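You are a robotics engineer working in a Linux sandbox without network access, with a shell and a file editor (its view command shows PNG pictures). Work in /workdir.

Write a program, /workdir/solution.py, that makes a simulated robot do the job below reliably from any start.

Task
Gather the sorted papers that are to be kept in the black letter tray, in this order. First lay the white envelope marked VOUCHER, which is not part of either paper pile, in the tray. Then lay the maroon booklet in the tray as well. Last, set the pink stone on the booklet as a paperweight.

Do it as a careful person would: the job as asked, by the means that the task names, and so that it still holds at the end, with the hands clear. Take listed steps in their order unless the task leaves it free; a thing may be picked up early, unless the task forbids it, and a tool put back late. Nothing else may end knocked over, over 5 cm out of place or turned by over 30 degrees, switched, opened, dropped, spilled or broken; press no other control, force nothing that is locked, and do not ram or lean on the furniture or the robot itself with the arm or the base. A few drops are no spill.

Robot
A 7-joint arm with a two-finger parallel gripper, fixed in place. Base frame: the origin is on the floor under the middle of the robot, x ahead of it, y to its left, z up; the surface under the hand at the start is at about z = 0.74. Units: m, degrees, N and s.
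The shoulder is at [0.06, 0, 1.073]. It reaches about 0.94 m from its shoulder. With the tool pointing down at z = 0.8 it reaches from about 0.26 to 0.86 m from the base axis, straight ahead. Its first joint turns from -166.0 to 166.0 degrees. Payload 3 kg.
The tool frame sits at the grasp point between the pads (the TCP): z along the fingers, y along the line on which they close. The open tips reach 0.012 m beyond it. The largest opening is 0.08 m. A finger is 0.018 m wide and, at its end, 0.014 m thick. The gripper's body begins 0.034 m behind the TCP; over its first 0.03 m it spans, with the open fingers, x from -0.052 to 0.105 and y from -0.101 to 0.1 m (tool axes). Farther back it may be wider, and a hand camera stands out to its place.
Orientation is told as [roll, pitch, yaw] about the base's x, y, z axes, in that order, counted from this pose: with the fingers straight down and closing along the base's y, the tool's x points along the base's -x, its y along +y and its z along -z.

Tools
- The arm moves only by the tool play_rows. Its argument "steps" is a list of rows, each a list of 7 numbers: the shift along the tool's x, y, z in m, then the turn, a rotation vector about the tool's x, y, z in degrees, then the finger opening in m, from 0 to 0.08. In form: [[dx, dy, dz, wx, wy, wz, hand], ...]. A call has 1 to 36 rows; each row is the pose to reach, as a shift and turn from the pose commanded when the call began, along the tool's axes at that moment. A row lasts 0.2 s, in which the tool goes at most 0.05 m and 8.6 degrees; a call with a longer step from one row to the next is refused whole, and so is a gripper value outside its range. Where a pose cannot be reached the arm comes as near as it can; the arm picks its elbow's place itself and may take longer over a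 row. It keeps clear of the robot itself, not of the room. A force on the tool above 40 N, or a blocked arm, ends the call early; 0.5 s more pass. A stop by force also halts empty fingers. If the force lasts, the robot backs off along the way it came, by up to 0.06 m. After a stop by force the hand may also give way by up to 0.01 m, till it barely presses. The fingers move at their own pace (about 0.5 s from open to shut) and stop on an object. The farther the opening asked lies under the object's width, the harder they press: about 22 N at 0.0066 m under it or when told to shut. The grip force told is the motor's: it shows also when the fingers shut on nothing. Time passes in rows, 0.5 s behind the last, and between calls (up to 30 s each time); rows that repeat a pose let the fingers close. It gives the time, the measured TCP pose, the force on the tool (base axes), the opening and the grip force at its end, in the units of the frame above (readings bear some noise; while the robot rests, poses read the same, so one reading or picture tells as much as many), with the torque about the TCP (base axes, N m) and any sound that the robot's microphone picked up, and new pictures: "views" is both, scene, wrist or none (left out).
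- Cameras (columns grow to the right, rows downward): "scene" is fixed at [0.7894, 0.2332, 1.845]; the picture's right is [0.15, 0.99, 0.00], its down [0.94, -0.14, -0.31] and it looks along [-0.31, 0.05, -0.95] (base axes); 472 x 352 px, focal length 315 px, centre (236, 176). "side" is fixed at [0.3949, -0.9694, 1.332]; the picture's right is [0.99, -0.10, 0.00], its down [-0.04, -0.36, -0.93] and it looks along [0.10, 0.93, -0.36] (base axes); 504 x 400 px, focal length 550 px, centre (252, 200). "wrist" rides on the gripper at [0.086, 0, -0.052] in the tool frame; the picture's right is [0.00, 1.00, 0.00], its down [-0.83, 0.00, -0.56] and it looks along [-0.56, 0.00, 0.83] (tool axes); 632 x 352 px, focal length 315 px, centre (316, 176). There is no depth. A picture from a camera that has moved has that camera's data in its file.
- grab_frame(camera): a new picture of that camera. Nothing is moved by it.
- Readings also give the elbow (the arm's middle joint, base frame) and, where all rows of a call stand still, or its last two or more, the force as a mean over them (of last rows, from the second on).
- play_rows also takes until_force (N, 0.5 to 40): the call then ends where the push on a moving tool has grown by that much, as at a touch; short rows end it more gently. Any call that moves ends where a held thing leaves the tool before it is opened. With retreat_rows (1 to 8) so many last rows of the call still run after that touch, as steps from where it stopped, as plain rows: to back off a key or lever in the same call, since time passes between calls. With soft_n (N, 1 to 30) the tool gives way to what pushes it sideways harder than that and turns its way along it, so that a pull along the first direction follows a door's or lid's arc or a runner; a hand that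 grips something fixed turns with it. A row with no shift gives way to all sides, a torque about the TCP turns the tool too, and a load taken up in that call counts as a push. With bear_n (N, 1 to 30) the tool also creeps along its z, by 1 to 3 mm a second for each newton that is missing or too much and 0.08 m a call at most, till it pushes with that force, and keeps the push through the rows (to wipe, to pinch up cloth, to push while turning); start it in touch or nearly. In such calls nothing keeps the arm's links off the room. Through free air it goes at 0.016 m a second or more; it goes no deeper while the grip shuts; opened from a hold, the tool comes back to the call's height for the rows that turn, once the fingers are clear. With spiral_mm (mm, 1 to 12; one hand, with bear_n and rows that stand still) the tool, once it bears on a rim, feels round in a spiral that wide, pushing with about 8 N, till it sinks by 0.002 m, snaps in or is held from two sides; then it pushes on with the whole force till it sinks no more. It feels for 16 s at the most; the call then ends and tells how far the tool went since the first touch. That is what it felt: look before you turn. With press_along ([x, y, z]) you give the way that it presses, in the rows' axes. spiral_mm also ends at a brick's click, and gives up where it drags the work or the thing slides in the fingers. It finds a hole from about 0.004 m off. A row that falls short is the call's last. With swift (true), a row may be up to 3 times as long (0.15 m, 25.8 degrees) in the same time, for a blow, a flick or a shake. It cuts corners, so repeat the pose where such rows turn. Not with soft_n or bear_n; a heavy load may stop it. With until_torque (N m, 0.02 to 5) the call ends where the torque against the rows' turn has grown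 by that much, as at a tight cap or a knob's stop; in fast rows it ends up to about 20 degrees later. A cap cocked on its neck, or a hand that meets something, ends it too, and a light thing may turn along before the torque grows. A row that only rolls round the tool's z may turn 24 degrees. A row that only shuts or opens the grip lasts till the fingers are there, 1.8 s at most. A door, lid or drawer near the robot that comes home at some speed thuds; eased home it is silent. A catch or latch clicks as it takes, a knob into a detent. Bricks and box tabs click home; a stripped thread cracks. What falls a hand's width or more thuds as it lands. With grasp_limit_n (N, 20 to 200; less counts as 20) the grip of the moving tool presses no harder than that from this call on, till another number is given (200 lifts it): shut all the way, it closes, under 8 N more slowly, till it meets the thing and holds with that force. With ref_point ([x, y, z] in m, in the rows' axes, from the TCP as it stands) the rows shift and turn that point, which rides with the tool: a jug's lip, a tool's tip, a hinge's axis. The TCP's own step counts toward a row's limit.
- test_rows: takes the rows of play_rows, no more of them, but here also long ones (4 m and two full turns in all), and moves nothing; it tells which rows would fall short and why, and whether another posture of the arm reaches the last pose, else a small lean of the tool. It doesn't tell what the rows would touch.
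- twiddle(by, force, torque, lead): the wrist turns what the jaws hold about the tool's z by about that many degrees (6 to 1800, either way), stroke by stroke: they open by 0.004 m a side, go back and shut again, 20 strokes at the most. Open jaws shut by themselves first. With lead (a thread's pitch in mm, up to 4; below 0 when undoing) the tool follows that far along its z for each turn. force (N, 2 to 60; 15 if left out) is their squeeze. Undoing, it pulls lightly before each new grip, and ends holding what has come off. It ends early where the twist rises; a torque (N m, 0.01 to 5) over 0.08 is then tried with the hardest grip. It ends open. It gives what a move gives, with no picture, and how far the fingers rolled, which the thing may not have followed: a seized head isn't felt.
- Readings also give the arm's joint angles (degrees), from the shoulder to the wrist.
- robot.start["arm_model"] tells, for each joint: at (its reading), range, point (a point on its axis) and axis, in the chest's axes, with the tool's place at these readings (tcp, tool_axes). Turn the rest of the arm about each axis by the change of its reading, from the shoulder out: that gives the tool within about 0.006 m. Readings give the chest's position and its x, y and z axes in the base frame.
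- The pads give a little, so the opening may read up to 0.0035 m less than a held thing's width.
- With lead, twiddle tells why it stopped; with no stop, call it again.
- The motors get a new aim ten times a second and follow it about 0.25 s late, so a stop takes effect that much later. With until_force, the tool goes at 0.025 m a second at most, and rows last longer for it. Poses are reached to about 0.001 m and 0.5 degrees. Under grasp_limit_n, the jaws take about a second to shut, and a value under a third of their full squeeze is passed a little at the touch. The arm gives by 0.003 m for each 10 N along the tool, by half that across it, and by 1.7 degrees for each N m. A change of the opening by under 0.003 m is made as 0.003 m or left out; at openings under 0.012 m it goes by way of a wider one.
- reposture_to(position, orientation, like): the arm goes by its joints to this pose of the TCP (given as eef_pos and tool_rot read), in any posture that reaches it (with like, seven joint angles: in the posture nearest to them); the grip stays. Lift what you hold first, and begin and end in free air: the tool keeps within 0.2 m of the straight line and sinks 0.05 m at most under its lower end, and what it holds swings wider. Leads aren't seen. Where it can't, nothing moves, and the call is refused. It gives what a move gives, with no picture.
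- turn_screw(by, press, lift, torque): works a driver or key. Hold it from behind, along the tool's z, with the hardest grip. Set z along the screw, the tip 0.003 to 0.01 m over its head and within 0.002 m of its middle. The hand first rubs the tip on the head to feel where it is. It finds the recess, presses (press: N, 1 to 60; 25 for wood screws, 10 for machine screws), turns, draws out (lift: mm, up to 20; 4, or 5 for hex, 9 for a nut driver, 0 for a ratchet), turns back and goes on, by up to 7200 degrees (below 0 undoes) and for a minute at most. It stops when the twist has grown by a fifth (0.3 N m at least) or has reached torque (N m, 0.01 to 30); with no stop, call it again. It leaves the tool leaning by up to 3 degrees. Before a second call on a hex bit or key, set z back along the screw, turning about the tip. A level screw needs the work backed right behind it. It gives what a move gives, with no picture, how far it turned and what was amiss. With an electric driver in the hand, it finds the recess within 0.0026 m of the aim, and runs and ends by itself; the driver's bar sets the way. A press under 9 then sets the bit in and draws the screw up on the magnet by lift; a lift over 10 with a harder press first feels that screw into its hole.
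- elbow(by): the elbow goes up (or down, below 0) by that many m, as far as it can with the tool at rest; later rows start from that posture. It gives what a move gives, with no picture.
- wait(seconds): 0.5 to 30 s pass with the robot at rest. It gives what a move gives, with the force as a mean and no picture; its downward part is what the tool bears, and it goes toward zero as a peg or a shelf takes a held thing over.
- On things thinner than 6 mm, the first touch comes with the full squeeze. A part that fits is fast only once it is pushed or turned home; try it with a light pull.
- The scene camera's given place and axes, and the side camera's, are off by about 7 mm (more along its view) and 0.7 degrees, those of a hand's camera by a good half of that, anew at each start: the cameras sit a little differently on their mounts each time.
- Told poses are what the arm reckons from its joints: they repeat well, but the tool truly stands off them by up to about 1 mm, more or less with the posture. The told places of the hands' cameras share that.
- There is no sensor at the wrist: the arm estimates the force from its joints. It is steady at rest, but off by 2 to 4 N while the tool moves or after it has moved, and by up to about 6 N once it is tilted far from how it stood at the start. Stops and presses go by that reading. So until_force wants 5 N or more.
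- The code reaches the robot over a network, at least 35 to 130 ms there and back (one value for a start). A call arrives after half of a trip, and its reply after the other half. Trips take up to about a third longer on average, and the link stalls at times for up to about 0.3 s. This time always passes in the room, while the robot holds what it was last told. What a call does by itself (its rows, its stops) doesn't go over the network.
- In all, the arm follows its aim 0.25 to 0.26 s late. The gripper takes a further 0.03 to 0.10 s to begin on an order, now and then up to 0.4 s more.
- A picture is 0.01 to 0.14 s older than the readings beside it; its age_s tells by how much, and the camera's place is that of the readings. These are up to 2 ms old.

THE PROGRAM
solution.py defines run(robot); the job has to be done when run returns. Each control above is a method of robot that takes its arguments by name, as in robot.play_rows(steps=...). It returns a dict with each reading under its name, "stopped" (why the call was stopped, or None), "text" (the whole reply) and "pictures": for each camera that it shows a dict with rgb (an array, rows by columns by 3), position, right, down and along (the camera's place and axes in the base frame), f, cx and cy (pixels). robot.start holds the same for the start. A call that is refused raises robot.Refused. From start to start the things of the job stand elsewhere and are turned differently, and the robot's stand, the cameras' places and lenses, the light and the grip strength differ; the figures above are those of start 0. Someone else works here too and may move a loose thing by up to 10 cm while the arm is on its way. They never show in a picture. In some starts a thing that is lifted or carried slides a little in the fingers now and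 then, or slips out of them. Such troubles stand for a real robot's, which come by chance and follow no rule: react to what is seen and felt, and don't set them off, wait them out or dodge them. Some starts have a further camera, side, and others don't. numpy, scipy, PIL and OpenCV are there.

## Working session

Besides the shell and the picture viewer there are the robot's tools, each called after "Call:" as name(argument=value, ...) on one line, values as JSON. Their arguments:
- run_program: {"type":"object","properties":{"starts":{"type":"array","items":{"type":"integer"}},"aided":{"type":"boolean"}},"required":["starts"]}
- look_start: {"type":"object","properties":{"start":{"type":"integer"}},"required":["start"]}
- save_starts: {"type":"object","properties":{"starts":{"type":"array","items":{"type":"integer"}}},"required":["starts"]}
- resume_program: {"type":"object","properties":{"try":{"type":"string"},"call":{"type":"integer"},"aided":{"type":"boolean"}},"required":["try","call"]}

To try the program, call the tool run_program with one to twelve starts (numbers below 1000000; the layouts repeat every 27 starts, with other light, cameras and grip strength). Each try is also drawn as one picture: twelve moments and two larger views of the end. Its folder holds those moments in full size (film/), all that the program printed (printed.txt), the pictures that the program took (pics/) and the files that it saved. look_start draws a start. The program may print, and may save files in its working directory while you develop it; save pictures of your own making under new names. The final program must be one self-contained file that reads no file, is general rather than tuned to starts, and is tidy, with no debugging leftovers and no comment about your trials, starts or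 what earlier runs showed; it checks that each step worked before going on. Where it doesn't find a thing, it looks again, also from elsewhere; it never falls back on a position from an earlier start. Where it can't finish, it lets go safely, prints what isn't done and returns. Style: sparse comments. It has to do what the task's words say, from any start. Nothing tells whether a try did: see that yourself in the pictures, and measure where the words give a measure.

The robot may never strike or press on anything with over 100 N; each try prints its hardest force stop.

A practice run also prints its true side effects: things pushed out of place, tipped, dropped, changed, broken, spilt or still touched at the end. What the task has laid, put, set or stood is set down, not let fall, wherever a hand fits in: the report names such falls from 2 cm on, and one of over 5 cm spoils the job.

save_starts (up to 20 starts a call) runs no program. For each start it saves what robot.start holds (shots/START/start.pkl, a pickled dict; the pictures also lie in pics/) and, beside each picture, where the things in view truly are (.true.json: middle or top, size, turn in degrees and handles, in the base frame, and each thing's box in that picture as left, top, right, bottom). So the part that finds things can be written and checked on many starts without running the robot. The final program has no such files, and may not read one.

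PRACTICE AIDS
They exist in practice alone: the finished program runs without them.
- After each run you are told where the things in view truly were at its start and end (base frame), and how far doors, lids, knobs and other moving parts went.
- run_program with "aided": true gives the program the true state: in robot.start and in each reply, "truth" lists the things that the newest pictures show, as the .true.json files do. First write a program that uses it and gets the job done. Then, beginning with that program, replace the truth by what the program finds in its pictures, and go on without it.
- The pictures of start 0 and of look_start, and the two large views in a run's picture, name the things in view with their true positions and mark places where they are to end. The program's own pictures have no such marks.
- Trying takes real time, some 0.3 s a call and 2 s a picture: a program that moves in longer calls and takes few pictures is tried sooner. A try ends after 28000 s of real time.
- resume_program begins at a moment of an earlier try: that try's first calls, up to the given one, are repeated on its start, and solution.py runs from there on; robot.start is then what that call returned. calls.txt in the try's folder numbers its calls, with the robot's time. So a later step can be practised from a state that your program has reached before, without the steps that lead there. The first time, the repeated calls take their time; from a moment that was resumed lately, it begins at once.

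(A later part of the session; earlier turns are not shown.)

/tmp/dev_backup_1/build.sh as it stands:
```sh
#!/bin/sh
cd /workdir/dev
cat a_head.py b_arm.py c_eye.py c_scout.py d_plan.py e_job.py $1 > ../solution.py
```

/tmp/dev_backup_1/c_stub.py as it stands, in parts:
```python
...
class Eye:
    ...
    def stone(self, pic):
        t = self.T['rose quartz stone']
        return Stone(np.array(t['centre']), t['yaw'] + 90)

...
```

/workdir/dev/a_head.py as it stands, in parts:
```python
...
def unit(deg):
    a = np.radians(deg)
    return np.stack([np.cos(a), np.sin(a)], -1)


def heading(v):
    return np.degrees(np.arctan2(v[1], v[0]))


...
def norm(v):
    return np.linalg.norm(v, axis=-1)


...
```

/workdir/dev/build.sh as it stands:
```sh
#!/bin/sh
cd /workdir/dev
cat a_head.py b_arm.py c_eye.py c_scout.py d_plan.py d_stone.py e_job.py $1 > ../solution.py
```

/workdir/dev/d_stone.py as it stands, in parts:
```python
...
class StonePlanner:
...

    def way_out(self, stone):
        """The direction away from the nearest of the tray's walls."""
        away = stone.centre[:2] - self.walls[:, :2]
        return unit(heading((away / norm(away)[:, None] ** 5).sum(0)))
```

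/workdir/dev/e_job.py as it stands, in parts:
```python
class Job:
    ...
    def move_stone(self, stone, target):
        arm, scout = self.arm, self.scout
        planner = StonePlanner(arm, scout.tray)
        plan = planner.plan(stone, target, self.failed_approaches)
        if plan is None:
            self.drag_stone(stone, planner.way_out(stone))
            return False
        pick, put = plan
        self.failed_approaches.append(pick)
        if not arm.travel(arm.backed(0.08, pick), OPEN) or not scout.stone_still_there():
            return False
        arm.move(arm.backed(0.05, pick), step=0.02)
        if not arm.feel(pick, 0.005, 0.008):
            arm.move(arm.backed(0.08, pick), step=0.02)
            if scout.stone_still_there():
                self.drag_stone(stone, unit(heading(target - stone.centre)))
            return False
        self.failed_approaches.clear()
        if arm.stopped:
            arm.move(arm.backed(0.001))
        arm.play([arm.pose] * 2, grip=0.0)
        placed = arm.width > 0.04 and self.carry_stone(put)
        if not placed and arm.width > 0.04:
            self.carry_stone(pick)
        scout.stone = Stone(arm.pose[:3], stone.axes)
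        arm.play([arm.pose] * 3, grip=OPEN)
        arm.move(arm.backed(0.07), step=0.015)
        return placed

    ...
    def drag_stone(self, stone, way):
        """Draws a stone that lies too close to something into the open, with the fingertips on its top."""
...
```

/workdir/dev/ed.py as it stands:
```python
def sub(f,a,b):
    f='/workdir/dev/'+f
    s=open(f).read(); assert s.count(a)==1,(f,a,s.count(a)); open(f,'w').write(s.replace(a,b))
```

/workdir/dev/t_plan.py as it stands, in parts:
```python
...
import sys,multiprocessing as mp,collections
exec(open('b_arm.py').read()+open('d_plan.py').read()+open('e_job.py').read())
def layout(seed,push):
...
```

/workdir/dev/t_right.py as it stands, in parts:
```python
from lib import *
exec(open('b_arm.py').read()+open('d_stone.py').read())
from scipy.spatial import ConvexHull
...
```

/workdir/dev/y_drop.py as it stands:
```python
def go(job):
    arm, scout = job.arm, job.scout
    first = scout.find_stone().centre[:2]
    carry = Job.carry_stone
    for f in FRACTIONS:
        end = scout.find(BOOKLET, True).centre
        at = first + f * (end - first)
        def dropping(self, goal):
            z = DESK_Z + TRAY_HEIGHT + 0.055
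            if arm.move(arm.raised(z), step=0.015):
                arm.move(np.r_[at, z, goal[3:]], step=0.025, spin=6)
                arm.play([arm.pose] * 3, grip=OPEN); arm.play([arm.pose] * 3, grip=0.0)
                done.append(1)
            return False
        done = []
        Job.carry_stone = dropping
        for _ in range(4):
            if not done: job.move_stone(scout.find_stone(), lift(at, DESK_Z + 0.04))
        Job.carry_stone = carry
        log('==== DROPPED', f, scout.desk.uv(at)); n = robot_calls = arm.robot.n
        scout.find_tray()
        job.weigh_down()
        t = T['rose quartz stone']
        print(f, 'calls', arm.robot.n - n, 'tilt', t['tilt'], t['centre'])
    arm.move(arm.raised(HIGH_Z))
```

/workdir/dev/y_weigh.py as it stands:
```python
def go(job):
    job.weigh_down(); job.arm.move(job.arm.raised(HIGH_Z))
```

```bash
cd /workdir; grep -v -E "find_tray|find booklet|carry_stone" runs/068_start184/log.txt | awk '/DROPPED 0.55/{p=1} /DROPPED 0.8/{p=0} p' | cut -c1-135 | head -24; grep -m2 find_tray runs/068_start184/log.txt
```

```text
 ==== DROPPED 0.55 [-0.159  0.292]
 find_stone -> [-0.156  0.288] foot 0.740 tilt 21 err [-1.2 -0.   6.4] 21 pics 3 #443
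   plan [ 0.53   0.156  0.784 -5.     5.    25.359] [  0.424  -0.361   0.773 -15.    -15.     65.359]
   feel False [ 1.  2. 20.] calls 3 [-0.8, -0.4, 1.0] True
     feel True [0. 0. 4.] calls 1 [-0.7, -0.4, -0.1] True
     ~ envelope [-0.006 -0.016  0.   ] -1 z 0.745 tilt 0 #459
     ~ booklet [-0.006 -0.015  0.   ] -1 z 0.747 tilt 0 #459
     ~ stone [-0.003 -0.021  0.   ] -1 z 0.772 tilt 0 #459
     ~ tray [-0.006 -0.017  0.   ] -2 z 0.772 tilt 0 #459
   drag_stone [-0.156  0.288] foot 0.740 tilt 21 -> None  #460
 move_stone [-0.156  0.288] foot 0.740 tilt 21 -> False w 0.0 q [ -2.  12.  17. 142.  -8.  28. -58.] #460
 find_stone -> [-0.136  0.285] foot 0.743 tilt 0 err [-2.  -0.5 -1.5] 0 pics 3 #469
   plan [ 0.526  0.136  0.768 10.     0.    20.159] [ 0.39   0.021  0.775 10.     0.    20.159]
   feel True [-1. -0.  0.] calls 1 [0.3, -0.5, 1.0] False
     ~ stone [0.001 0.001 0.092] 0 z 0.864 tilt 0 #478
     ~ stone [-0.137 -0.116  0.   ] 0 z 0.864 tilt 0 #479
     ~ stone [ 0.002  0.001 -0.086] 0 z 0.778 tilt 0 #480
     feel True [0. 0. 8.] calls 1 [-0.1, 0.9, -3.9] True
 move_stone [-0.136  0.285] foot 0.743 tilt 0 -> True w 0.08 q [-14.  -4.  16. 164.  26.  24. -42.] #482
 find_stone -> [-0.022  0.152] foot 0.749 tilt 0 err [-1.1  0.3 -1.1] 0 pics 2 #490
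 find_stone -> [-0.022  0.152] foot 0.750 tilt 0 err [-1.1  0.5 -0.5] 0 pics 2 #498
   plan [ 0.393  0.023  0.775  0.     5.    22.794] [ 0.453  0.079  0.805  0.     5.    22.794]
   feel True [ 0.  0. -0.] calls 1 [-0.6, -0.2, -0.5] False
   ~ stone [0.001 0.    0.086] 0 z 0.864 tilt 1 #505
 find_tray -> [-0.05   0.203] -68 err [0.6 1.9] 0.8 pics 2 #3
 find_tray -> [-0.05   0.203] -68 err [0.9 2.1] 0.8 pics 1 #31
```

```bash
cd /workdir/dev; python3 - <<'E'
from ed import sub
sub('d_stone.py', '''    def way_out(self, stone):
        """The direction away from the nearest of the tray's walls."""
        away = stone.centre[:2] - self.walls[:, :2]
''', '''    def way_out(self, stone, target):
        """The direction away from the tray's walls if they are near, else toward the target."""
        away = stone.centre[:2] - self.walls[:, :2]
        if norm(away).min() > 0.08:
            return unit(heading(target - stone.centre))
''')
sub('e_job.py', "planner.way_out(stone))", "planner.way_out(stone, target))")
sub('e_job.py', "self.drag_stone(stone, unit(heading(target - stone.centre)))", "self.drag_stone(stone, planner.way_out(stone, target))")
E
python3 mkresume.py 063_start184 y_weigh.py; grep -n "DROPPED 0.55" -B3 ../runs/068_start184/log.txt | cut -c1-120
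```

```text
204-   ~ stone [0.137 0.123 0.001] 0 z 0.865 tilt 0 #431
205-   ~ stone [-0.002 -0.002 -0.093] 2 z 0.772 tilt 0 #432
206- move_stone [-0.036  0.154] foot 0.749 tilt 0 -> False w 0.08 q [ 11.   7.   8. 132.  -2.  46.  -2.] #435
207: ==== DROPPED 0.55 [-0.159  0.292]
```

Call:
resume_program(try="068_start184", call=605, aided=true)

```text
start 184: the program ran to its end; ended at 1060 s after 32 calls; force stops 3, the hardest at 56 N; side effects: rose quartz was dropped, not set down; rose quartz stone was let fall 8 cm into its place; picture: runs/070_start184/film.png
truly, at the start (base frame, m): voucher envelope middle [0.363, -0.401, 0.741], turned -24.0 degrees; letter tray top [0.444, 0.048, 0.744], turned -69.0 degrees; maroon booklet middle [0.495, -0.252, 0.742], turned 89.0 degrees; rose quartz stone middle [0.698, 0.307, 0.803], turned -85.0 degrees; button of the front black pen middle [0.702, -0.579, 0.867], slid to -0.0 (shut 0.0, open 0.006); black pen middle [0.719, -0.554, 0.803], turned 170.0 degrees; speckled pen cup middle [0.736, -0.559, 0.79], turned -90.0 degrees; letter tray middle [0.444, 0.048, 0.773], turned -69.0 degrees; stapled course notes middle [0.823, -0.28, 0.745], turned -88.0 degrees; bank notice envelope middle [0.841, -0.308, 0.76], turned 179.0 degrees; stapled loan statement middle [0.835, -0.266, 0.745], turned -92.0 degrees; small return envelope middle [0.797, -0.471, 0.74], turned 4.0 degrees
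truly, at the end (base frame, m): voucher envelope middle [0.408, 0.026, 0.745], turned 112.0 degrees; letter tray top [0.444, 0.048, 0.744], turned -69.0 degrees; maroon booklet middle [0.444, 0.017, 0.747], turned -156.0 degrees; rose quartz stone middle [0.444, 0.012, 0.778], turned -43.0 degrees; letter tray middle [0.444, 0.048, 0.772], turned -69.0 degrees; note sheet middle [0.678, 0.137, 0.74], its own corners [[0.63, 0.213, 0.74], [0.589, 0.122, 0.74], [0.726, 0.06, 0.74], [0.767, 0.152, 0.74]], 100% lying open
truly, parts that move: button of the front black pen slides from 0 (shut) to 6 (open) mm: -0 at the start, -0 to -0 on the way, -0 at the end; top pages of the notebook turns from 0 (shut) to 178 (open) degrees: -0 at the start, -0 to -0 on the way, -0 at the end; near louvred closet door turns from 0 (shut) to 75 (open) degrees: 0 at the start, 0 to 0 on the way, 0 at the end
```

```bash
cd /workdir; cut -c1-170 runs/070_start184/log.txt | head -30; wc -l runs/068_start184/calls.txt runs/070_start184/calls.txt; sed -n 600,608p runs/070_start184/calls.txt; diff <(head -605 runs/068_start184/calls.txt) <(head -605 runs/070_start184/calls.txt) | head -12
```

```text
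 find_tray -> [-0.05   0.203] -68 err [0.8 2.2] 0.7 pics 2 #3
 find_stone -> [0.01 0.23] foot 0.748 tilt 0 err [-0.7  1.7 -2.1] 0 pics 3 #8
 find booklet -> [-0.018  0.203] 24 err [-0.1  0.7] 0.2 pics 1 #10
   plan [  0.472  -0.011   0.773 -10.     10.     35.564] [  0.445   0.017   0.775 -10.     10.     45.564]
   feel True [-0.  1.  2.] calls 1 [0.4, 0.8, -0.1] True
     ~ stone [0.    0.    0.083] 0 z 0.861 tilt 0 #18
     ~ stone [-0.027  0.026 -0.003] 5 z 0.858 tilt 3 #19
     ~ stone [ 0.001  0.    -0.079] 0 z 0.779 tilt 2 #20
     feel True [ 0. -1. 14.] calls 1 [0.5, 0.6, -4.5] True
   carry_stone [  0.445   0.017   0.775 -10.     10.     45.564] -> True w 0.0648 q [  5.  16.  -4. 152. -48.  18.   2.] #20
   ~ stone [ 0.001 -0.001 -0.001] 0 z 0.778 tilt 0 #21
 move_stone [0.01 0.23] foot 0.748 tilt 0 -> True w 0.08 q [  4.   2.   2. 156. -33.  27. -10.] #22
 find_tray -> [-0.051  0.204] -68 err [1.2 2.4] 0.6 pics 1 #25
 find_stone -> [-0.016  0.204] foot 0.748 tilt 0 err [-0.6  1.6 -1.5] 0 pics 2 #29
 find booklet -> [-0.018  0.203] 24 err [0.8 0.8] 0.3 pics 1 #31
  709 runs/068_start184/calls.txt
  637 runs/070_start184/calls.txt
 1346 total
600 1013.3 s play_rows
601 1016.2 s play_rows
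602 1017.8 s play_rows
603 1019.3 s play_rows
604 1020.9 s play_rows
605 1022.5 s play_rows
606 1022.5 s grab_frame
607 1024.7 s play_rows
608 1024.8 s grab_frame
200,605c200,605
< 200 352.6 s play_rows
< 201 352.7 s grab_frame
< 202 358.0 s play_rows
< 203 359.6 s play_rows
< 204 359.6 s grab_frame
< 205 360.9 s play_rows
< 206 360.9 s grab_frame
< 207 366.1 s play_rows
< 208 367.9 s play_rows
< 209 368.0 s grab_frame
< 210 371.1 s play_rows
```

View /workdir/runs/070_start184/film.png

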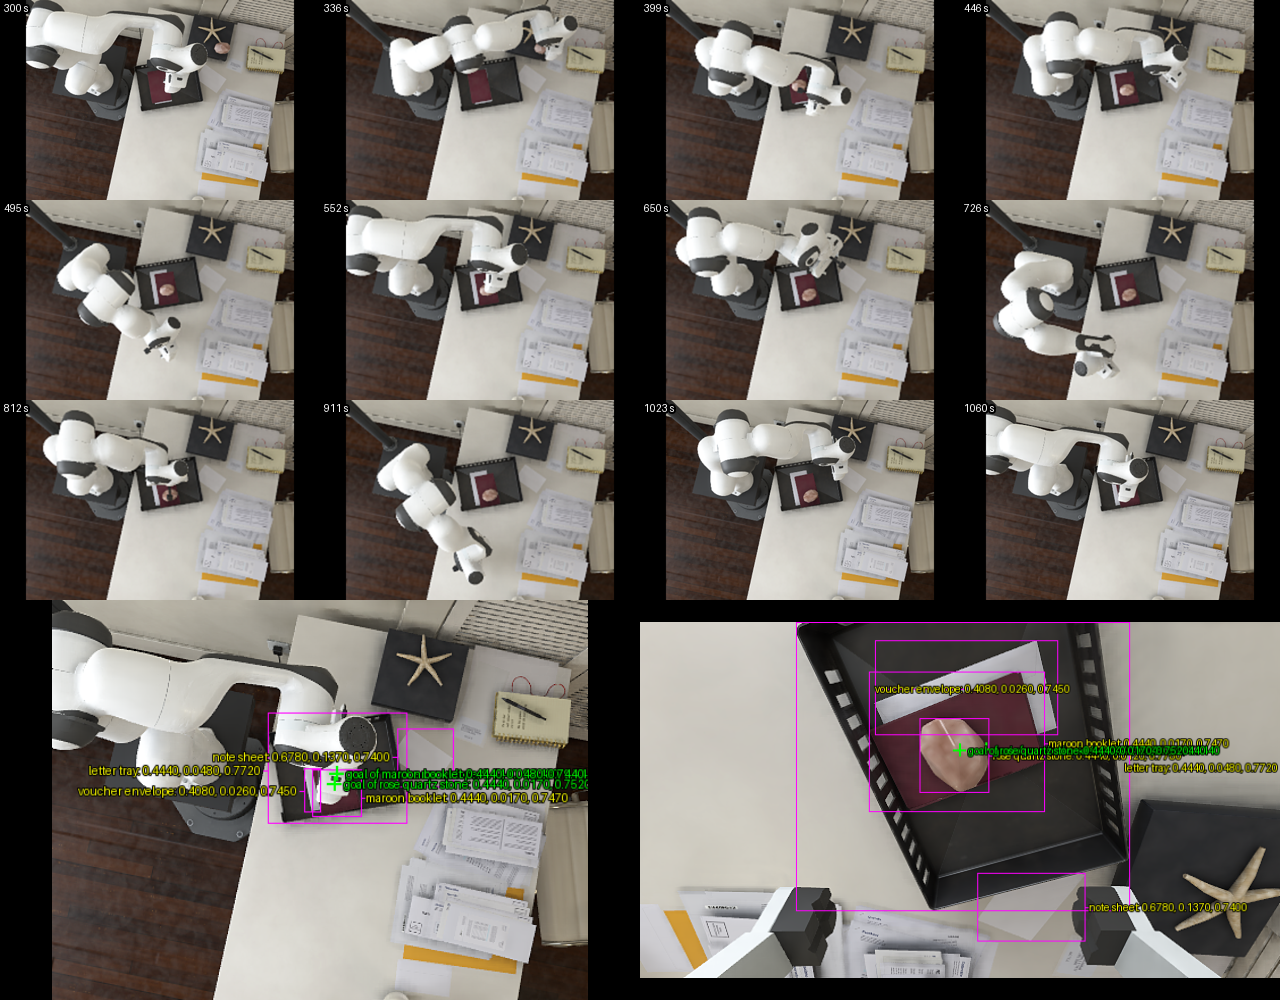

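```bash
cd /workdir/dev; python3 mkresume.py 063_start184 y_drop.py; echo "FRACTIONS=(0.5,0.55,0.53,0.58)" >> ../solution.py
```

```text
(no output)
```

Call:
resume_program(try="063_start184", call=170, aided=true)

```text
start 184: the program ran to its end; ended at 886 s after 387 calls; force stops 0; side effects: none; picture: runs/071_start184/film.png
truly, at the start (base frame, m): voucher envelope middle [0.363, -0.401, 0.741], turned -24.0 degrees; letter tray top [0.444, 0.048, 0.744], turned -69.0 degrees; maroon booklet middle [0.495, -0.252, 0.742], turned 89.0 degrees; rose quartz stone middle [0.698, 0.307, 0.803], turned -85.0 degrees; button of the front black pen middle [0.702, -0.579, 0.867], slid to -0.0 (shut 0.0, open 0.006); black pen middle [0.719, -0.554, 0.803], turned 170.0 degrees; speckled pen cup middle [0.736, -0.559, 0.79], turned -90.0 degrees; letter tray middle [0.444, 0.048, 0.773], turned -69.0 degrees; stapled course notes middle [0.823, -0.28, 0.745], turned -88.0 degrees; bank notice envelope middle [0.841, -0.308, 0.76], turned 179.0 degrees; stapled loan statement middle [0.835, -0.266, 0.745], turned -92.0 degrees; small return envelope middle [0.797, -0.471, 0.74], turned 4.0 degrees
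truly, at the end (base frame, m): voucher envelope middle [0.406, 0.033, 0.745], turned 113.0 degrees; letter tray top [0.441, 0.047, 0.744], turned -68.0 degrees; maroon booklet middle [0.398, 0.032, 0.747], turned -158.0 degrees; rose quartz stone middle [0.393, 0.031, 0.778], turned -71.0 degrees; letter tray middle [0.441, 0.047, 0.772], turned -68.0 degrees; note sheet middle [0.674, 0.136, 0.74], its own corners [[0.627, 0.212, 0.74], [0.585, 0.121, 0.74], [0.722, 0.059, 0.74], [0.763, 0.15, 0.74]], 100% lying open
truly, parts that move: button of the front black pen slides from 0 (shut) to 6 (open) mm: -0 at the start, -0 to -0 on the way, -0 at the end; top pages of the notebook turns from 0 (shut) to 178 (open) degrees: -0 at the start, -0 to -0 on the way, -0 at the end; near louvred closet door turns from 0 (shut) to 75 (open) degrees: 0 at the start, 0 to 0 on the way, 0 at the end
0.5 calls 79 tilt 0 [0.386, 0.03, 0.778]
0.55 calls 28 tilt 0 [0.392, 0.032, 0.778]
0.53 calls 108 tilt 0 [0.395, 0.03, 0.778]
0.58 calls 88 tilt 0 [0.393, 0.031, 0.778]
```

```bash
cd /workdir; grep -E "DROPPED|find_stone|drag_stone|~ tray|STOP|feel False|None None|still_there" runs/071_start184/log.txt | cut -c1-120 | head -50
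```

```text
 find_stone -> [-0.308  0.459] foot 0.775 tilt 0 err [-0.7  0.4 -0.5] 0 pics 3 #9
 find_stone -> [-0.308  0.459] foot 0.774 tilt 0 err [-0.6  0.2 -1.2] 0 pics 2 #17
   ~ tray [-0.007 -0.005 -0.001] 2 z 0.772 tilt 0 #25
   STOP #25 stopped in row 6: the held thing left the tool; the commanded pose is now the measured one
 ==== DROPPED 0.5 [-0.171  0.306]
 find_stone -> [-0.197  0.373] foot 0.740 tilt 86 err [0.2 1.  1.5] 7 pics 3 #39
 find_stone -> [0.385 0.183] foot 0.740 tilt 82 err [1.1 0.  1.7] 3 pics 3 #62
 find_stone -> [0.378 0.19 ] foot 0.740 tilt 0 err [1.1 1.  0. ] 0 pics 2 #86
 find_stone -> [-0.029  0.147] foot 0.749 tilt 0 err [-0.   0.5 -1.1] 0 pics 2 #106
 find_stone -> [-0.029  0.147] foot 0.749 tilt 0 err [-0.   0.6 -0.6] 0 pics 2 #114
   ~ tray [0.003 0.002 0.   ] -1 z 0.772 tilt 0 #123
 ==== DROPPED 0.55 [-0.156  0.29 ]
 find_stone -> [-0.148  0.284] foot 0.744 tilt 0 err [-1.  -0.2 -0.1] 0 pics 2 #132
 find_stone -> [-0.034  0.154] foot 0.748 tilt 0 err [ 0.2  0.9 -1.6] 0 pics 2 #152
 find_stone -> [-0.034  0.154] foot 0.749 tilt 0 err [ 0.2  0.7 -1.4] 0 pics 2 #160
 ==== DROPPED 0.53 [-0.163  0.297]
 find_stone -> [-0.129  0.252] foot 0.742 tilt 136 err [ 0.4  0.6 -0.8] -0 pics 3 #180
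 find_stone -> [0.369 0.18 ] foot 0.740 tilt 131 err [1.  0.2 1.5] -5 pics 3 #206
 find_stone -> [0.376 0.187] foot 0.740 tilt 59 err [ 1.   1.1 -0.1] 1 pics 3 #232
 find_stone -> [0.38  0.184] foot 0.740 tilt 0 err [0.6 0.9 0. ] 0 pics 5 #258
 find_stone -> [-0.033  0.156] foot 0.749 tilt 0 err [-0.7  1.3 -0.5] 0 pics 2 #278
 find_stone -> [-0.033  0.156] foot 0.750 tilt 0 err [-0.7  1.4 -0.4] 0 pics 2 #286
 ==== DROPPED 0.58 [-0.149  0.283]
 find_stone -> [-0.148  0.281] foot 0.745 tilt 0 err [-0.9  0.8  0.6] 0 pics 3 #306
   feel False [ 1. -1.  9.] calls 2 [-0.7, -0.2, 0.3] True
   drag_stone [-0.148  0.281] foot 0.745 tilt 0 -> None  #323
 find_stone -> [-0.128  0.264] foot 0.743 tilt 0 err [-0.5  1.4 -1.1] 0 pics 2 #330
     STOP #339 stopped in row 5: the held thing left the tool; the commanded pose is now the measured one
 find_stone -> [-0.133  0.259] foot 0.745 tilt 0 err [0.1 0.9 0.7] 0 pics 2 #347
     STOP #356 stopped in row 6: the held thing left the tool; the commanded pose is now the measured one
 find_stone -> [-0.137  0.247] foot 0.743 tilt 0 err [-0.2  1.5 -1.3] 0 pics 2 #364
 find_stone -> [-0.033  0.154] foot 0.750 tilt 0 err [-0.5  0.8 -0.1] 0 pics 2 #384
```

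```bash
cd /workdir && dev/build.sh && wc solution.py && awk 'length>120' solution.py | head; grep -n -i -E "truth|pickle|open\(|trace|start 0|trial" solution.py | head; python3 -m pyflakes solution.py 2>&1 | head
```

```text
 1197  7020 58682 solution.py
python3.13: No module named pyflakes
```

```bash
cd /workdir && sed -n 1,420p solution.py
```

```text
"""Lay the voucher envelope and the maroon booklet in the letter tray, then the stone on top.

Both papers are wider than the jaws, so each is slid part way over the desk's front edge,
taken by its faces with a level hand, and let down into the tray along the lower finger.
"""
from collections import namedtuple

import cv2
import numpy as np
from scipy import ndimage, optimize, special
from scipy.spatial.transform import Rotation

Paper = namedtuple('Paper', 'name length width thick overhang')
Spot = namedtuple('Spot', 'centre angle')
Stone = namedtuple('Stone', 'centre axes')
Press = namedtuple('Press', 'at yaw pitch grip')
Sighting = namedtuple('Sighting', 'spot sure support pixels')

ENVELOPE = Paper('envelope', 0.190, 0.098, 0.002, 0.034)
BOOKLET = Paper('booklet', 0.180, 0.108, 0.004, 0.037)
TRAY_LENGTH, TRAY_WIDTH, TRAY_HEIGHT, TRAY_FLOOR = 0.345, 0.255, 0.065, 0.004
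# The stone's corners about its centre of mass, as it stands on its flat base.
STONE_SHAPE = np.array([
    [31, -3, -25], [-37, 6, -25], [13, -22, -25], [-32, -17, -25], [-20, 28, -25], [11, 22, -25], [37, 6, -15],
    [-46, -6, -6], [-32, -26, -4], [34, 18, -2], [40, -7, 0], [11, 32, 2], [25, -28, 2], [-20, 31, 2], [-4, -33, 5],
    [-42, 16, 6], [-7, -17, 23], [36, -2, 25], [21, 22, 25], [24, -23, 27], [30, -17, 30], [-13, 10, 31]]) / 1000
STONE_AREA = 0.0044
DESK_LENGTH, DESK_DEPTH, DESK_Z = 1.22, 0.8, 0.74
HOVER_Z = DESK_Z + 0.14
LOOK_Z = DESK_Z + 0.21
HIGH_Z = DESK_Z + 0.31
CLUTTER = 0.39
CAMERA = np.array([0.086, 0.0, -0.052])
CARRY_Z = DESK_Z + TRAY_HEIGHT + 0.095
HELD = 0.0005
TIP, PALM = 0.012, -0.034
OPEN = 0.08
SQUARE = 8.0
WIGGLE = 0.015
LEAN = 3.0
DOWN = np.diag([-1.0, 1.0, -1.0])


class GiveUp(Exception):
    pass


def unit(deg):
    a = np.radians(deg)
    return np.stack([np.cos(a), np.sin(a)], -1)


def heading(v):
    return np.degrees(np.arctan2(v[1], v[0]))


def wrap(deg, period=360.0):
    return (deg + period / 2) % period - period / 2


def norm(v):
    return np.linalg.norm(v, axis=-1)


def lift(xy, z):
    xy = np.asarray(xy, float)
    return np.concatenate([xy, np.broadcast_to(z, xy.shape[:-1])[..., None]], -1)


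def pose(xy, z, yaw, roll=0.0, pitch=0.0):
    return np.array([xy[0], xy[1], z, roll, pitch, yaw], float)


def axes_of(p):
    return Rotation.from_euler('xyz', p[..., 3:], degrees=True).as_matrix() @ DOWN


def tilt(axes):
    return np.degrees(np.arccos(np.clip(axes[..., 2, 2], -1, 1)))


def foot(stone):
    return stone.centre[2] + (STONE_SHAPE @ stone.axes[2]).min()


def corners(centre, angle, length, width):
    signs = np.array([[1, 1], [-1, 1], [-1, -1], [1, -1]]) / 2
    along, across = unit(angle)[..., None, :], unit(angle + 90)[..., None, :]
    return np.asarray(centre)[..., None, :] + signs[:, :1] * length * along + signs[:, 1:] * width * across


def outline(paper, centre, angle):
    return corners(centre, angle, paper.length, paper.width)


def gap(a, b):
    """Separation of rectangles given by their corners; below zero they overlap."""
    a, b = np.broadcast_arrays(a, b)
    sides = np.concatenate([np.diff(a[..., :3, :], axis=-2), np.diff(b[..., :3, :], axis=-2)], -2)
    sides = np.swapaxes(sides / norm(sides)[..., None], -1, -2)
    pa, pb = a @ sides, b @ sides
    return np.maximum(pa.min(-2) - pb.max(-2), pb.min(-2) - pa.max(-2)).max(-1)


class Desk:
    """Coordinates on the desk: u runs along the front edge to the right, v inward from it."""

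    def __init__(self, yaw, origin, end):
        self.yaw, self.origin, self.end = yaw, np.asarray(origin), end
        self.axes = unit(np.array([yaw, yaw + 90]))

    def at(self, uv):
        return self.origin + np.asarray(uv) @ self.axes

    def uv(self, xy):
        return (np.asarray(xy) - self.origin) @ self.axes.T

    def inset(self, xy):
        uv = self.uv(xy)
        return np.minimum(uv[..., 1], self.end - uv[..., 0])

    def in_front(self, xy):
        """True on the desk's front strip, short of the piles and the box."""
        return self.inset(xy) > -0.01 and self.uv(xy)[1] < CLUTTER


class Arm:
    """Moves between poses [x, y, z, roll, pitch, yaw] in straight lines."""

    # The camera, the gripper's sides and the wrist, in tool axes, each with the room that it needs.
    BULGES = np.array([[0.105, 0, -0.06, 0], [0, 0.101, -0.06, 0], [0, -0.101, -0.06, 0], [0, 0, -0.22, 0.06]])

    def __init__(self, robot):
        self.robot = robot
        model = robot.start['arm_model']
        shoulder = np.array(robot.start['chest position']) + model['point'][0]
        self.shoulder, self.shoulder_z = shoulder[:2], shoulder[2]
        self.grip, self.desk = OPEN, None
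        self.pose = np.r_[robot.start['eef_pos'], robot.start['tool_rot']]
        self.read(robot.start, self.pose)

    def read(self, reply, aim):
        told = np.array(reply['tool_rot'], float)
        told = aim[3:] + wrap(told - aim[3:])
        reset = reply['stopped'] and 'measured one' in reply['stopped']
        self.pose = np.r_[reply['eef_pos'], told if reset or np.abs(told - aim[3:]).max() > 1.5 else aim[3:]]
        self.width = reply['gripper_width']
        self.stopped = reply['stopped']
        self.joints = np.array(reply['joint angles'])

    @property
    def holding(self):
        return self.grip == 0 and self.width > HELD

    def play(self, poses, grip=None, **options):
        """Runs through the poses; false if it was stopped or fell short."""
        self.grip = self.grip if grip is None else grip
        parts = np.array_split(np.array(poses), -(-len(poses) // 36))
        for part in parts:
            axes = axes_of(self.pose)
            steps = [[*((p[:3] - self.pose[:3]) @ axes),
                      *Rotation.from_matrix(axes.T @ axes_of(p)).as_rotvec(degrees=True), self.grip] for p in part]
            self.read(self.robot.play_rows(steps=np.round(steps, 5).tolist(), **options), part[-1])
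            if self.stopped or norm(self.pose[:3] - part[-1][:3]) > 0.015:
                return False
        return True

    def wall_room(self, p):
        """How far the hand stays from the desk's left end, where the wall is."""
        if self.desk is None:
            return np.inf
        u = self.desk.uv((p[:3] + self.BULGES[:, :3] @ axes_of(p).T)[:, :2])[:, 0]
        return (u - self.BULGES[:, 3]).min() - self.desk.end + DESK_LENGTH

    def off_wall(self, p):
        room = self.wall_room(p)
        return p if room >= 0 else p - np.r_[room * self.desk.axes[0], 0, 0, 0, 0]

    def line(self, start, goal, step, spin):
        change = goal - start
        count = int(np.ceil(max(norm(change[:3]) / step, np.abs(change[3:]).sum() / spin, 1)))
        return [start + change * k / count for k in range(1, count + 1)]

    def move(self, *goals, grip=None, step=0.04, spin=7.0, **options):
        poses = [self.pose]
        for goal in goals:
            for p in self.line(poses[-1], goal, step, spin):
                poses += self.line(poses[-1], self.off_wall(p), 0.045, 8.0)
        poses = np.array(poses[1:])
        turned = np.cumsum(np.abs(np.diff(poses[:, 3:], axis=0, prepend=self.pose[None, 3:])).sum(1))
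        return all(self.play(poses[turned // 160 == k], grip, **options) for k in np.unique(turned // 160))

    def feel(self, goal, step, slack, force=6):
        """Goes on until a touch; true if that is near the goal. An early one is felt again, as the force may err."""
        width = self.width
        for _ in range(3):
            before = self.pose
            self.move(goal, step=step, until_force=force)
            near = norm(self.pose[:3] - goal[:3]) < slack
            if near or norm(self.pose[:3] - before[:3]) < 0.004 or self.width < width - 0.01:
                break
        return near

    def straighten(self, limit):
        """Brings the elbow back on top if it has swung aside. Only for use in free air."""
        if abs(self.joints[2]) < limit:
            return
        if abs(self.joints[2]) > 45 and self.pose[2] < LOOK_Z:
            # The hand dips on the way, the more the farther the elbow has to go.
            self.move(self.raised(LOOK_Z))
        bearing, here = self.bearing(self.pose[:2]), self.pose
        like = [bearing, self.joints[1] * np.cos(np.radians(self.joints[2])), 0, self.joints[3], 0,
                self.joints[5], bearing - here[5]]
        try:
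            reply = self.robot.reposture_to(position=here[:3].tolist(), orientation=wrap(here[3:]).tolist(),
                                            like=[float(a) for a in like])
        except self.robot.Refused:
            return
        self.read(reply, here)

    def travel(self, goal, grip=None):
        """Goes to a pose by a way well above the things on the desk."""
        if self.pose[2] < HOVER_Z - 0.02:
            self.move(self.raised(HOVER_Z))
        self.straighten(25)
        for _ in range(2):
            arrived = self.move(np.r_[goal[:2], max(goal[2], HOVER_Z), goal[3:]], grip=grip)
            self.straighten(40 if arrived else 0)
            if arrived:
                return abs(self.pose[2] - goal[2]) < 0.005 or self.move(goal)
        return False

    def raised(self, z):
        return np.r_[self.pose[:2], z, self.pose[3:]]

    def backed(self, distance, p=None):
        p = self.pose if p is None else p
        return np.r_[p[:3] - distance * axes_of(p)[:, 2], p[3:]]

    def bearing(self, xy):
        return heading((np.asarray(xy) - self.shoulder).T)

    def yaw_room(self, xy, yaw):
        """Degrees left to the wrist's stops."""
        twist = yaw - self.bearing(xy)
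        return np.minimum(twist + 105, 195 - twist)

    def wrist(self, p):
        """Where the wrist is, from the shoulder."""
        axis = axes_of(p)[:, 2]
        back = p[:3] - 0.207 * axis - lift(self.shoulder, self.shoulder_z)
        outward = lift(unit(heading(back)), 0.0)
        outward -= axis * (outward @ axis)
        return back - 0.088 * outward / norm(outward)

    def bend(self, p):
        """The sixth joint's angle with the elbow on top."""
        wrist, axis = self.wrist(p), axes_of(p)[:, 2]
        forearm = np.arccos(min((norm(wrist) + 0.0475 / norm(wrist)) / 0.786, 1)) - np.arcsin(wrist[2] / norm(wrist))
        return np.degrees(np.arctan2(-axis[2], axis[:2] @ unit(heading(wrist))) - forearm) - 12

    def reaches(self, p):
        wrist = self.wrist(p)
        return (norm(wrist) < 0.692 and norm(wrist[:2]) > 0.17 and self.bend(p) > -27
                and self.yaw_room(p[:2], p[5]) > 0 and self.wall_room(p) > 0)


def ramp(value, low, high):
    return np.clip((value - low) / (high - low), 0, 1)


def local(points, spot):
    return (points - spot.centre) @ unit(np.array([0, 90]) + spot.angle).T


def beyond(points, spot, length, width):
    """How far points lie outside a rectangle."""
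    return (np.abs(local(points, spot)) - [length / 2, width / 2]).max(-1)


class View:
    """A picture with its camera. Colours are measured against the desk's tint."""

    def __init__(self, picture, opening=None):
        self.told_axes = np.array([picture[k] for k in ('right', 'down', 'along')], float)
        self.told_position = np.array(picture['position'], float)
        self.f, self.middle = picture['f'], np.array([picture['cx'], picture['cy']]) - 0.5
        self.rgb = cv2.GaussianBlur(picture['rgb'].astype(np.float32), (0, 0), 0.9)
        self.pixels = np.stack(np.meshgrid(*map(np.arange, self.rgb.shape[1::-1])), -1)
        self.clear = np.ones(self.rgb.shape[:2], bool)
        if opening is not None:
            x, y = np.moveaxis((self.pixels - self.middle) / self.f, -1, 0)
            inner = opening / 0.2 - 0.11
            self.clear = (y < 0.25) | (np.abs(x) < inner) | (np.abs(x) > inner + 0.3 + 1.3 * (y - 0.25))
        self.blown = (self.rgb.min(2) > 244) & (self.rgb.max(2) > 252)
        grey = self.rgb.mean(2)
        self.light = grey / np.percentile(grey[self.clear], 92)
        self.seat(np.zeros(6))

    def seat(self, mount):
        """Corrects the told camera by a shift and a turn in its own axes."""
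        self.position = self.told_position + mount[:3] @ self.told_axes
        self.axes = Rotation.from_rotvec(mount[3:]).as_matrix() @ self.told_axes

    def balance(self, tint, tray):
        red, green, blue = np.moveaxis(np.log(self.rgb / tint + 4), -1, 0)
        self.red, self.blue = red - green, blue - green
        self.maroon = np.minimum(ramp(self.red, 0.2, 0.55), ramp(self.blue, -0.02, 0.14))
        # Paper is bluer than the desk, and its blue is the first to clip.
        bluer = (self.blue - self.red / 2) / 0.07 + 0.8 * ramp(self.rgb[..., 2], 246, 255)
        self.white = np.clip(bluer, -0.4, 1.4) * ramp(self.light, 0.4, 0.6)
        if tray is not None:
            # In the tray's shade it loses that blue, but nothing else there is light.
            floor = beyond(self.ground(self.pixels, DESK_Z + TRAY_FLOOR), tray, TRAY_LENGTH, TRAY_WIDTH) < -0.005
            self.white[floor] = ramp(self.light[floor], 0.4, 0.6)
        self.black = (1 - ramp(self.light, 0.35, 0.55)) * (1 - self.maroon)

    def shows(self, paper):
        return self.white if paper is ENVELOPE else self.maroon

    def project(self, points):
        seen = (points - self.position) @ self.axes.T
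        return self.middle + self.f * seen[..., :2] / np.maximum(seen[..., 2:], 1e-3)

    def rays(self, pixels):
        rays = lift((pixels - self.middle) / self.f, 1.0) @ self.axes
        return rays / norm(rays)[..., None]

    def ground(self, pixels, z):
        rays = self.rays(pixels)
        return self.position[:2] + rays[..., :2] * (z - self.position[2]) / np.minimum(rays[..., 2:], -1e-3)

    def sample(self, image, xy, z):
        """Values of an image at points on a level; NaN where they are out of sight."""
        at = np.moveaxis(self.project(lift(xy, z))[..., ::-1], -1, 0)
        return ndimage.map_coordinates(np.where(self.clear, image, np.nan), at, order=1, cval=np.nan)

    def edges(self, image, xy, outward, z, reach):
        """Where an image drops most on short lines through the points, and by how much."""
        t = np.arange(-reach - 0.004, reach + 0.0041, 0.0005)
        lines = self.sample(image, xy[:, None] + t[:, None] * outward[..., None, :], z)
        drop = -ndimage.gaussian_filter1d(lines, 3, order=1, truncate=2.7)[:, 8:-8]
        best, rows = np.nan_to_num(drop, nan=-1).argmax(1) + 8, np.arange(len(xy))
        return xy + t[best, None] * outward, lines[rows, best - 8] - lines[rows, best + 8]


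def guess_desk(views, shoulder):
    """The front edge, roughly: a long straight line with light behind it and the dark floor before it."""
    yaws, distances = np.arange(-180.0, 10, 2), np.arange(0.1, 0.45, 0.01)
    u, v = np.meshgrid(np.arange(-0.6, 0.8, 0.025), np.arange(0.0, 0.6, 0.01))
    score = np.zeros((len(yaws), len(distances)))
    for view in views:
        for i, yaw in enumerate(yaws):
            bright = view.sample(ramp(view.light, 0.3, 0.55), Desk(yaw, shoulder, 0).at(np.stack([u, v], -1)), DESK_Z)
            at = lambda step: bright[10 + step:10 + step + len(distances)]
            score[i] += np.nansum(at(1) * at(4) * at(9) * (1 - at(-1)) * (1 - at(-4)), 1) * 0.025
    i, j = np.unravel_index(score.argmax(), score.shape)
    return Desk(yaws[i], shoulder + distances[j] * unit(yaws[i] + 90), 0.6) if score[i, j] > 0.25 else None


def measure_desk(view, desk, shoulder):
    """The front edge and the right end, from a picture taken over the desk along that edge."""
    for reach in (0.06, 0.015):
        us = np.arange(0.1, 0.62, 0.005)
        found, drop = view.edges(view.light, desk.at(np.c_[us, 0 * us]), -desk.axes[1], DESK_Z, reach)
        u, v = desk.uv(found[drop > 0.35]).T
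        if len(u) < 25:
            return None
        pairs = np.argwhere(u[:, None] - u > 0.05).T
        slopes = (v[pairs[0]] - v[pairs[1]]) / (u[pairs[0]] - u[pairs[1]])
        near = np.abs(v - v[pairs[0], None] - slopes[:, None] * (u - u[pairs[0], None])) < 0.0012
        near = near[near.sum(1).argmax()]
        slope, offset = np.polyfit(u[near], v[near], 1)
        yaw = desk.yaw + np.degrees(np.arctan(slope))
        inward = unit(yaw + 90)
        desk = Desk(yaw, shoulder + inward * ((desk.at([0, offset]) - shoulder) @ inward), desk.end)
    us = np.arange(0.45, 1.0, 0.002)
    strip = desk.at(np.stack(np.meshgrid(us, np.arange(0.02, 0.36, 0.01)), -1))
    profile = np.ma.median(np.ma.masked_invalid(view.sample(view.light, strip, DESK_Z)), 0).filled(0)
    ends = np.flatnonzero(profile[8:] < 0.8 * profile[:-8])
    if near.sum() < 20 or not len(ends):
        return None
    return Desk(desk.yaw, desk.origin, us[ends[0] + 7])


def desk_tint(view, desk):
    on_desk = desk.inset(view.ground(view.pixels, DESK_Z))
    colours = view.rgb[view.clear & (on_desk > 0.02) & (view.light > 0.6) & (view.rgb.max(2) < 252)]
    return np.median(colours / colours.mean(1, keepdims=True), 0)


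def rectangles(view, image, desk, z, length, width, count):
    """The places on the desk where a rectangle stands out most from what lies round it."""
    cell = 0.005
    grid = desk.at(np.stack(np.meshgrid(np.arange(-0.7, desk.end + 0.1, cell), np.arange(-0.12, 0.55, cell)), -1))
    plan = np.nan_to_num(view.sample(image, grid, z)).astype(np.float32)
    span = np.arange(-int(0.75 * length / cell), int(0.75 * length / cell) + 1) * cell
    window = np.stack(np.meshgrid(span, span), -1)
    angles, scores = np.arange(0, 180, 5), []
    for angle in angles:
        out = beyond(window, Spot(0, angle), length, width)
        inside, ring = out < -0.002, (out > 0.003) & (out < 0.025)
        scores.append(cv2.filter2D(plan, -1, inside / inside.sum() - ring / ring.sum(), borderType=cv2.BORDER_CONSTANT))
    score, angle = np.max(scores, 0), angles[np.argmax(scores, 0)] + desk.yaw
    for _ in range(count):
        peak = np.unravel_index(score.argmax(), score.shape)
        if score[peak] < 0.15:
            return
        yield Spot(grid[peak], angle[peak])
        score[norm(grid - grid[peak]) < width] = 0


def fit_paper(view, paper, spot, z):
    """Fits the paper's outline, give or take a little in scale, to the edges near a spot."""
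    steps, scale = np.linspace(0.06, 0.94, 24)[:, None, None], 1.0

    def misfit(x, points):
        return beyond(points, Spot(x[:2], np.degrees(x[2])), paper.length * x[3], paper.width * x[3])

    for reach in (0.014, 0.007, 0.004):
```

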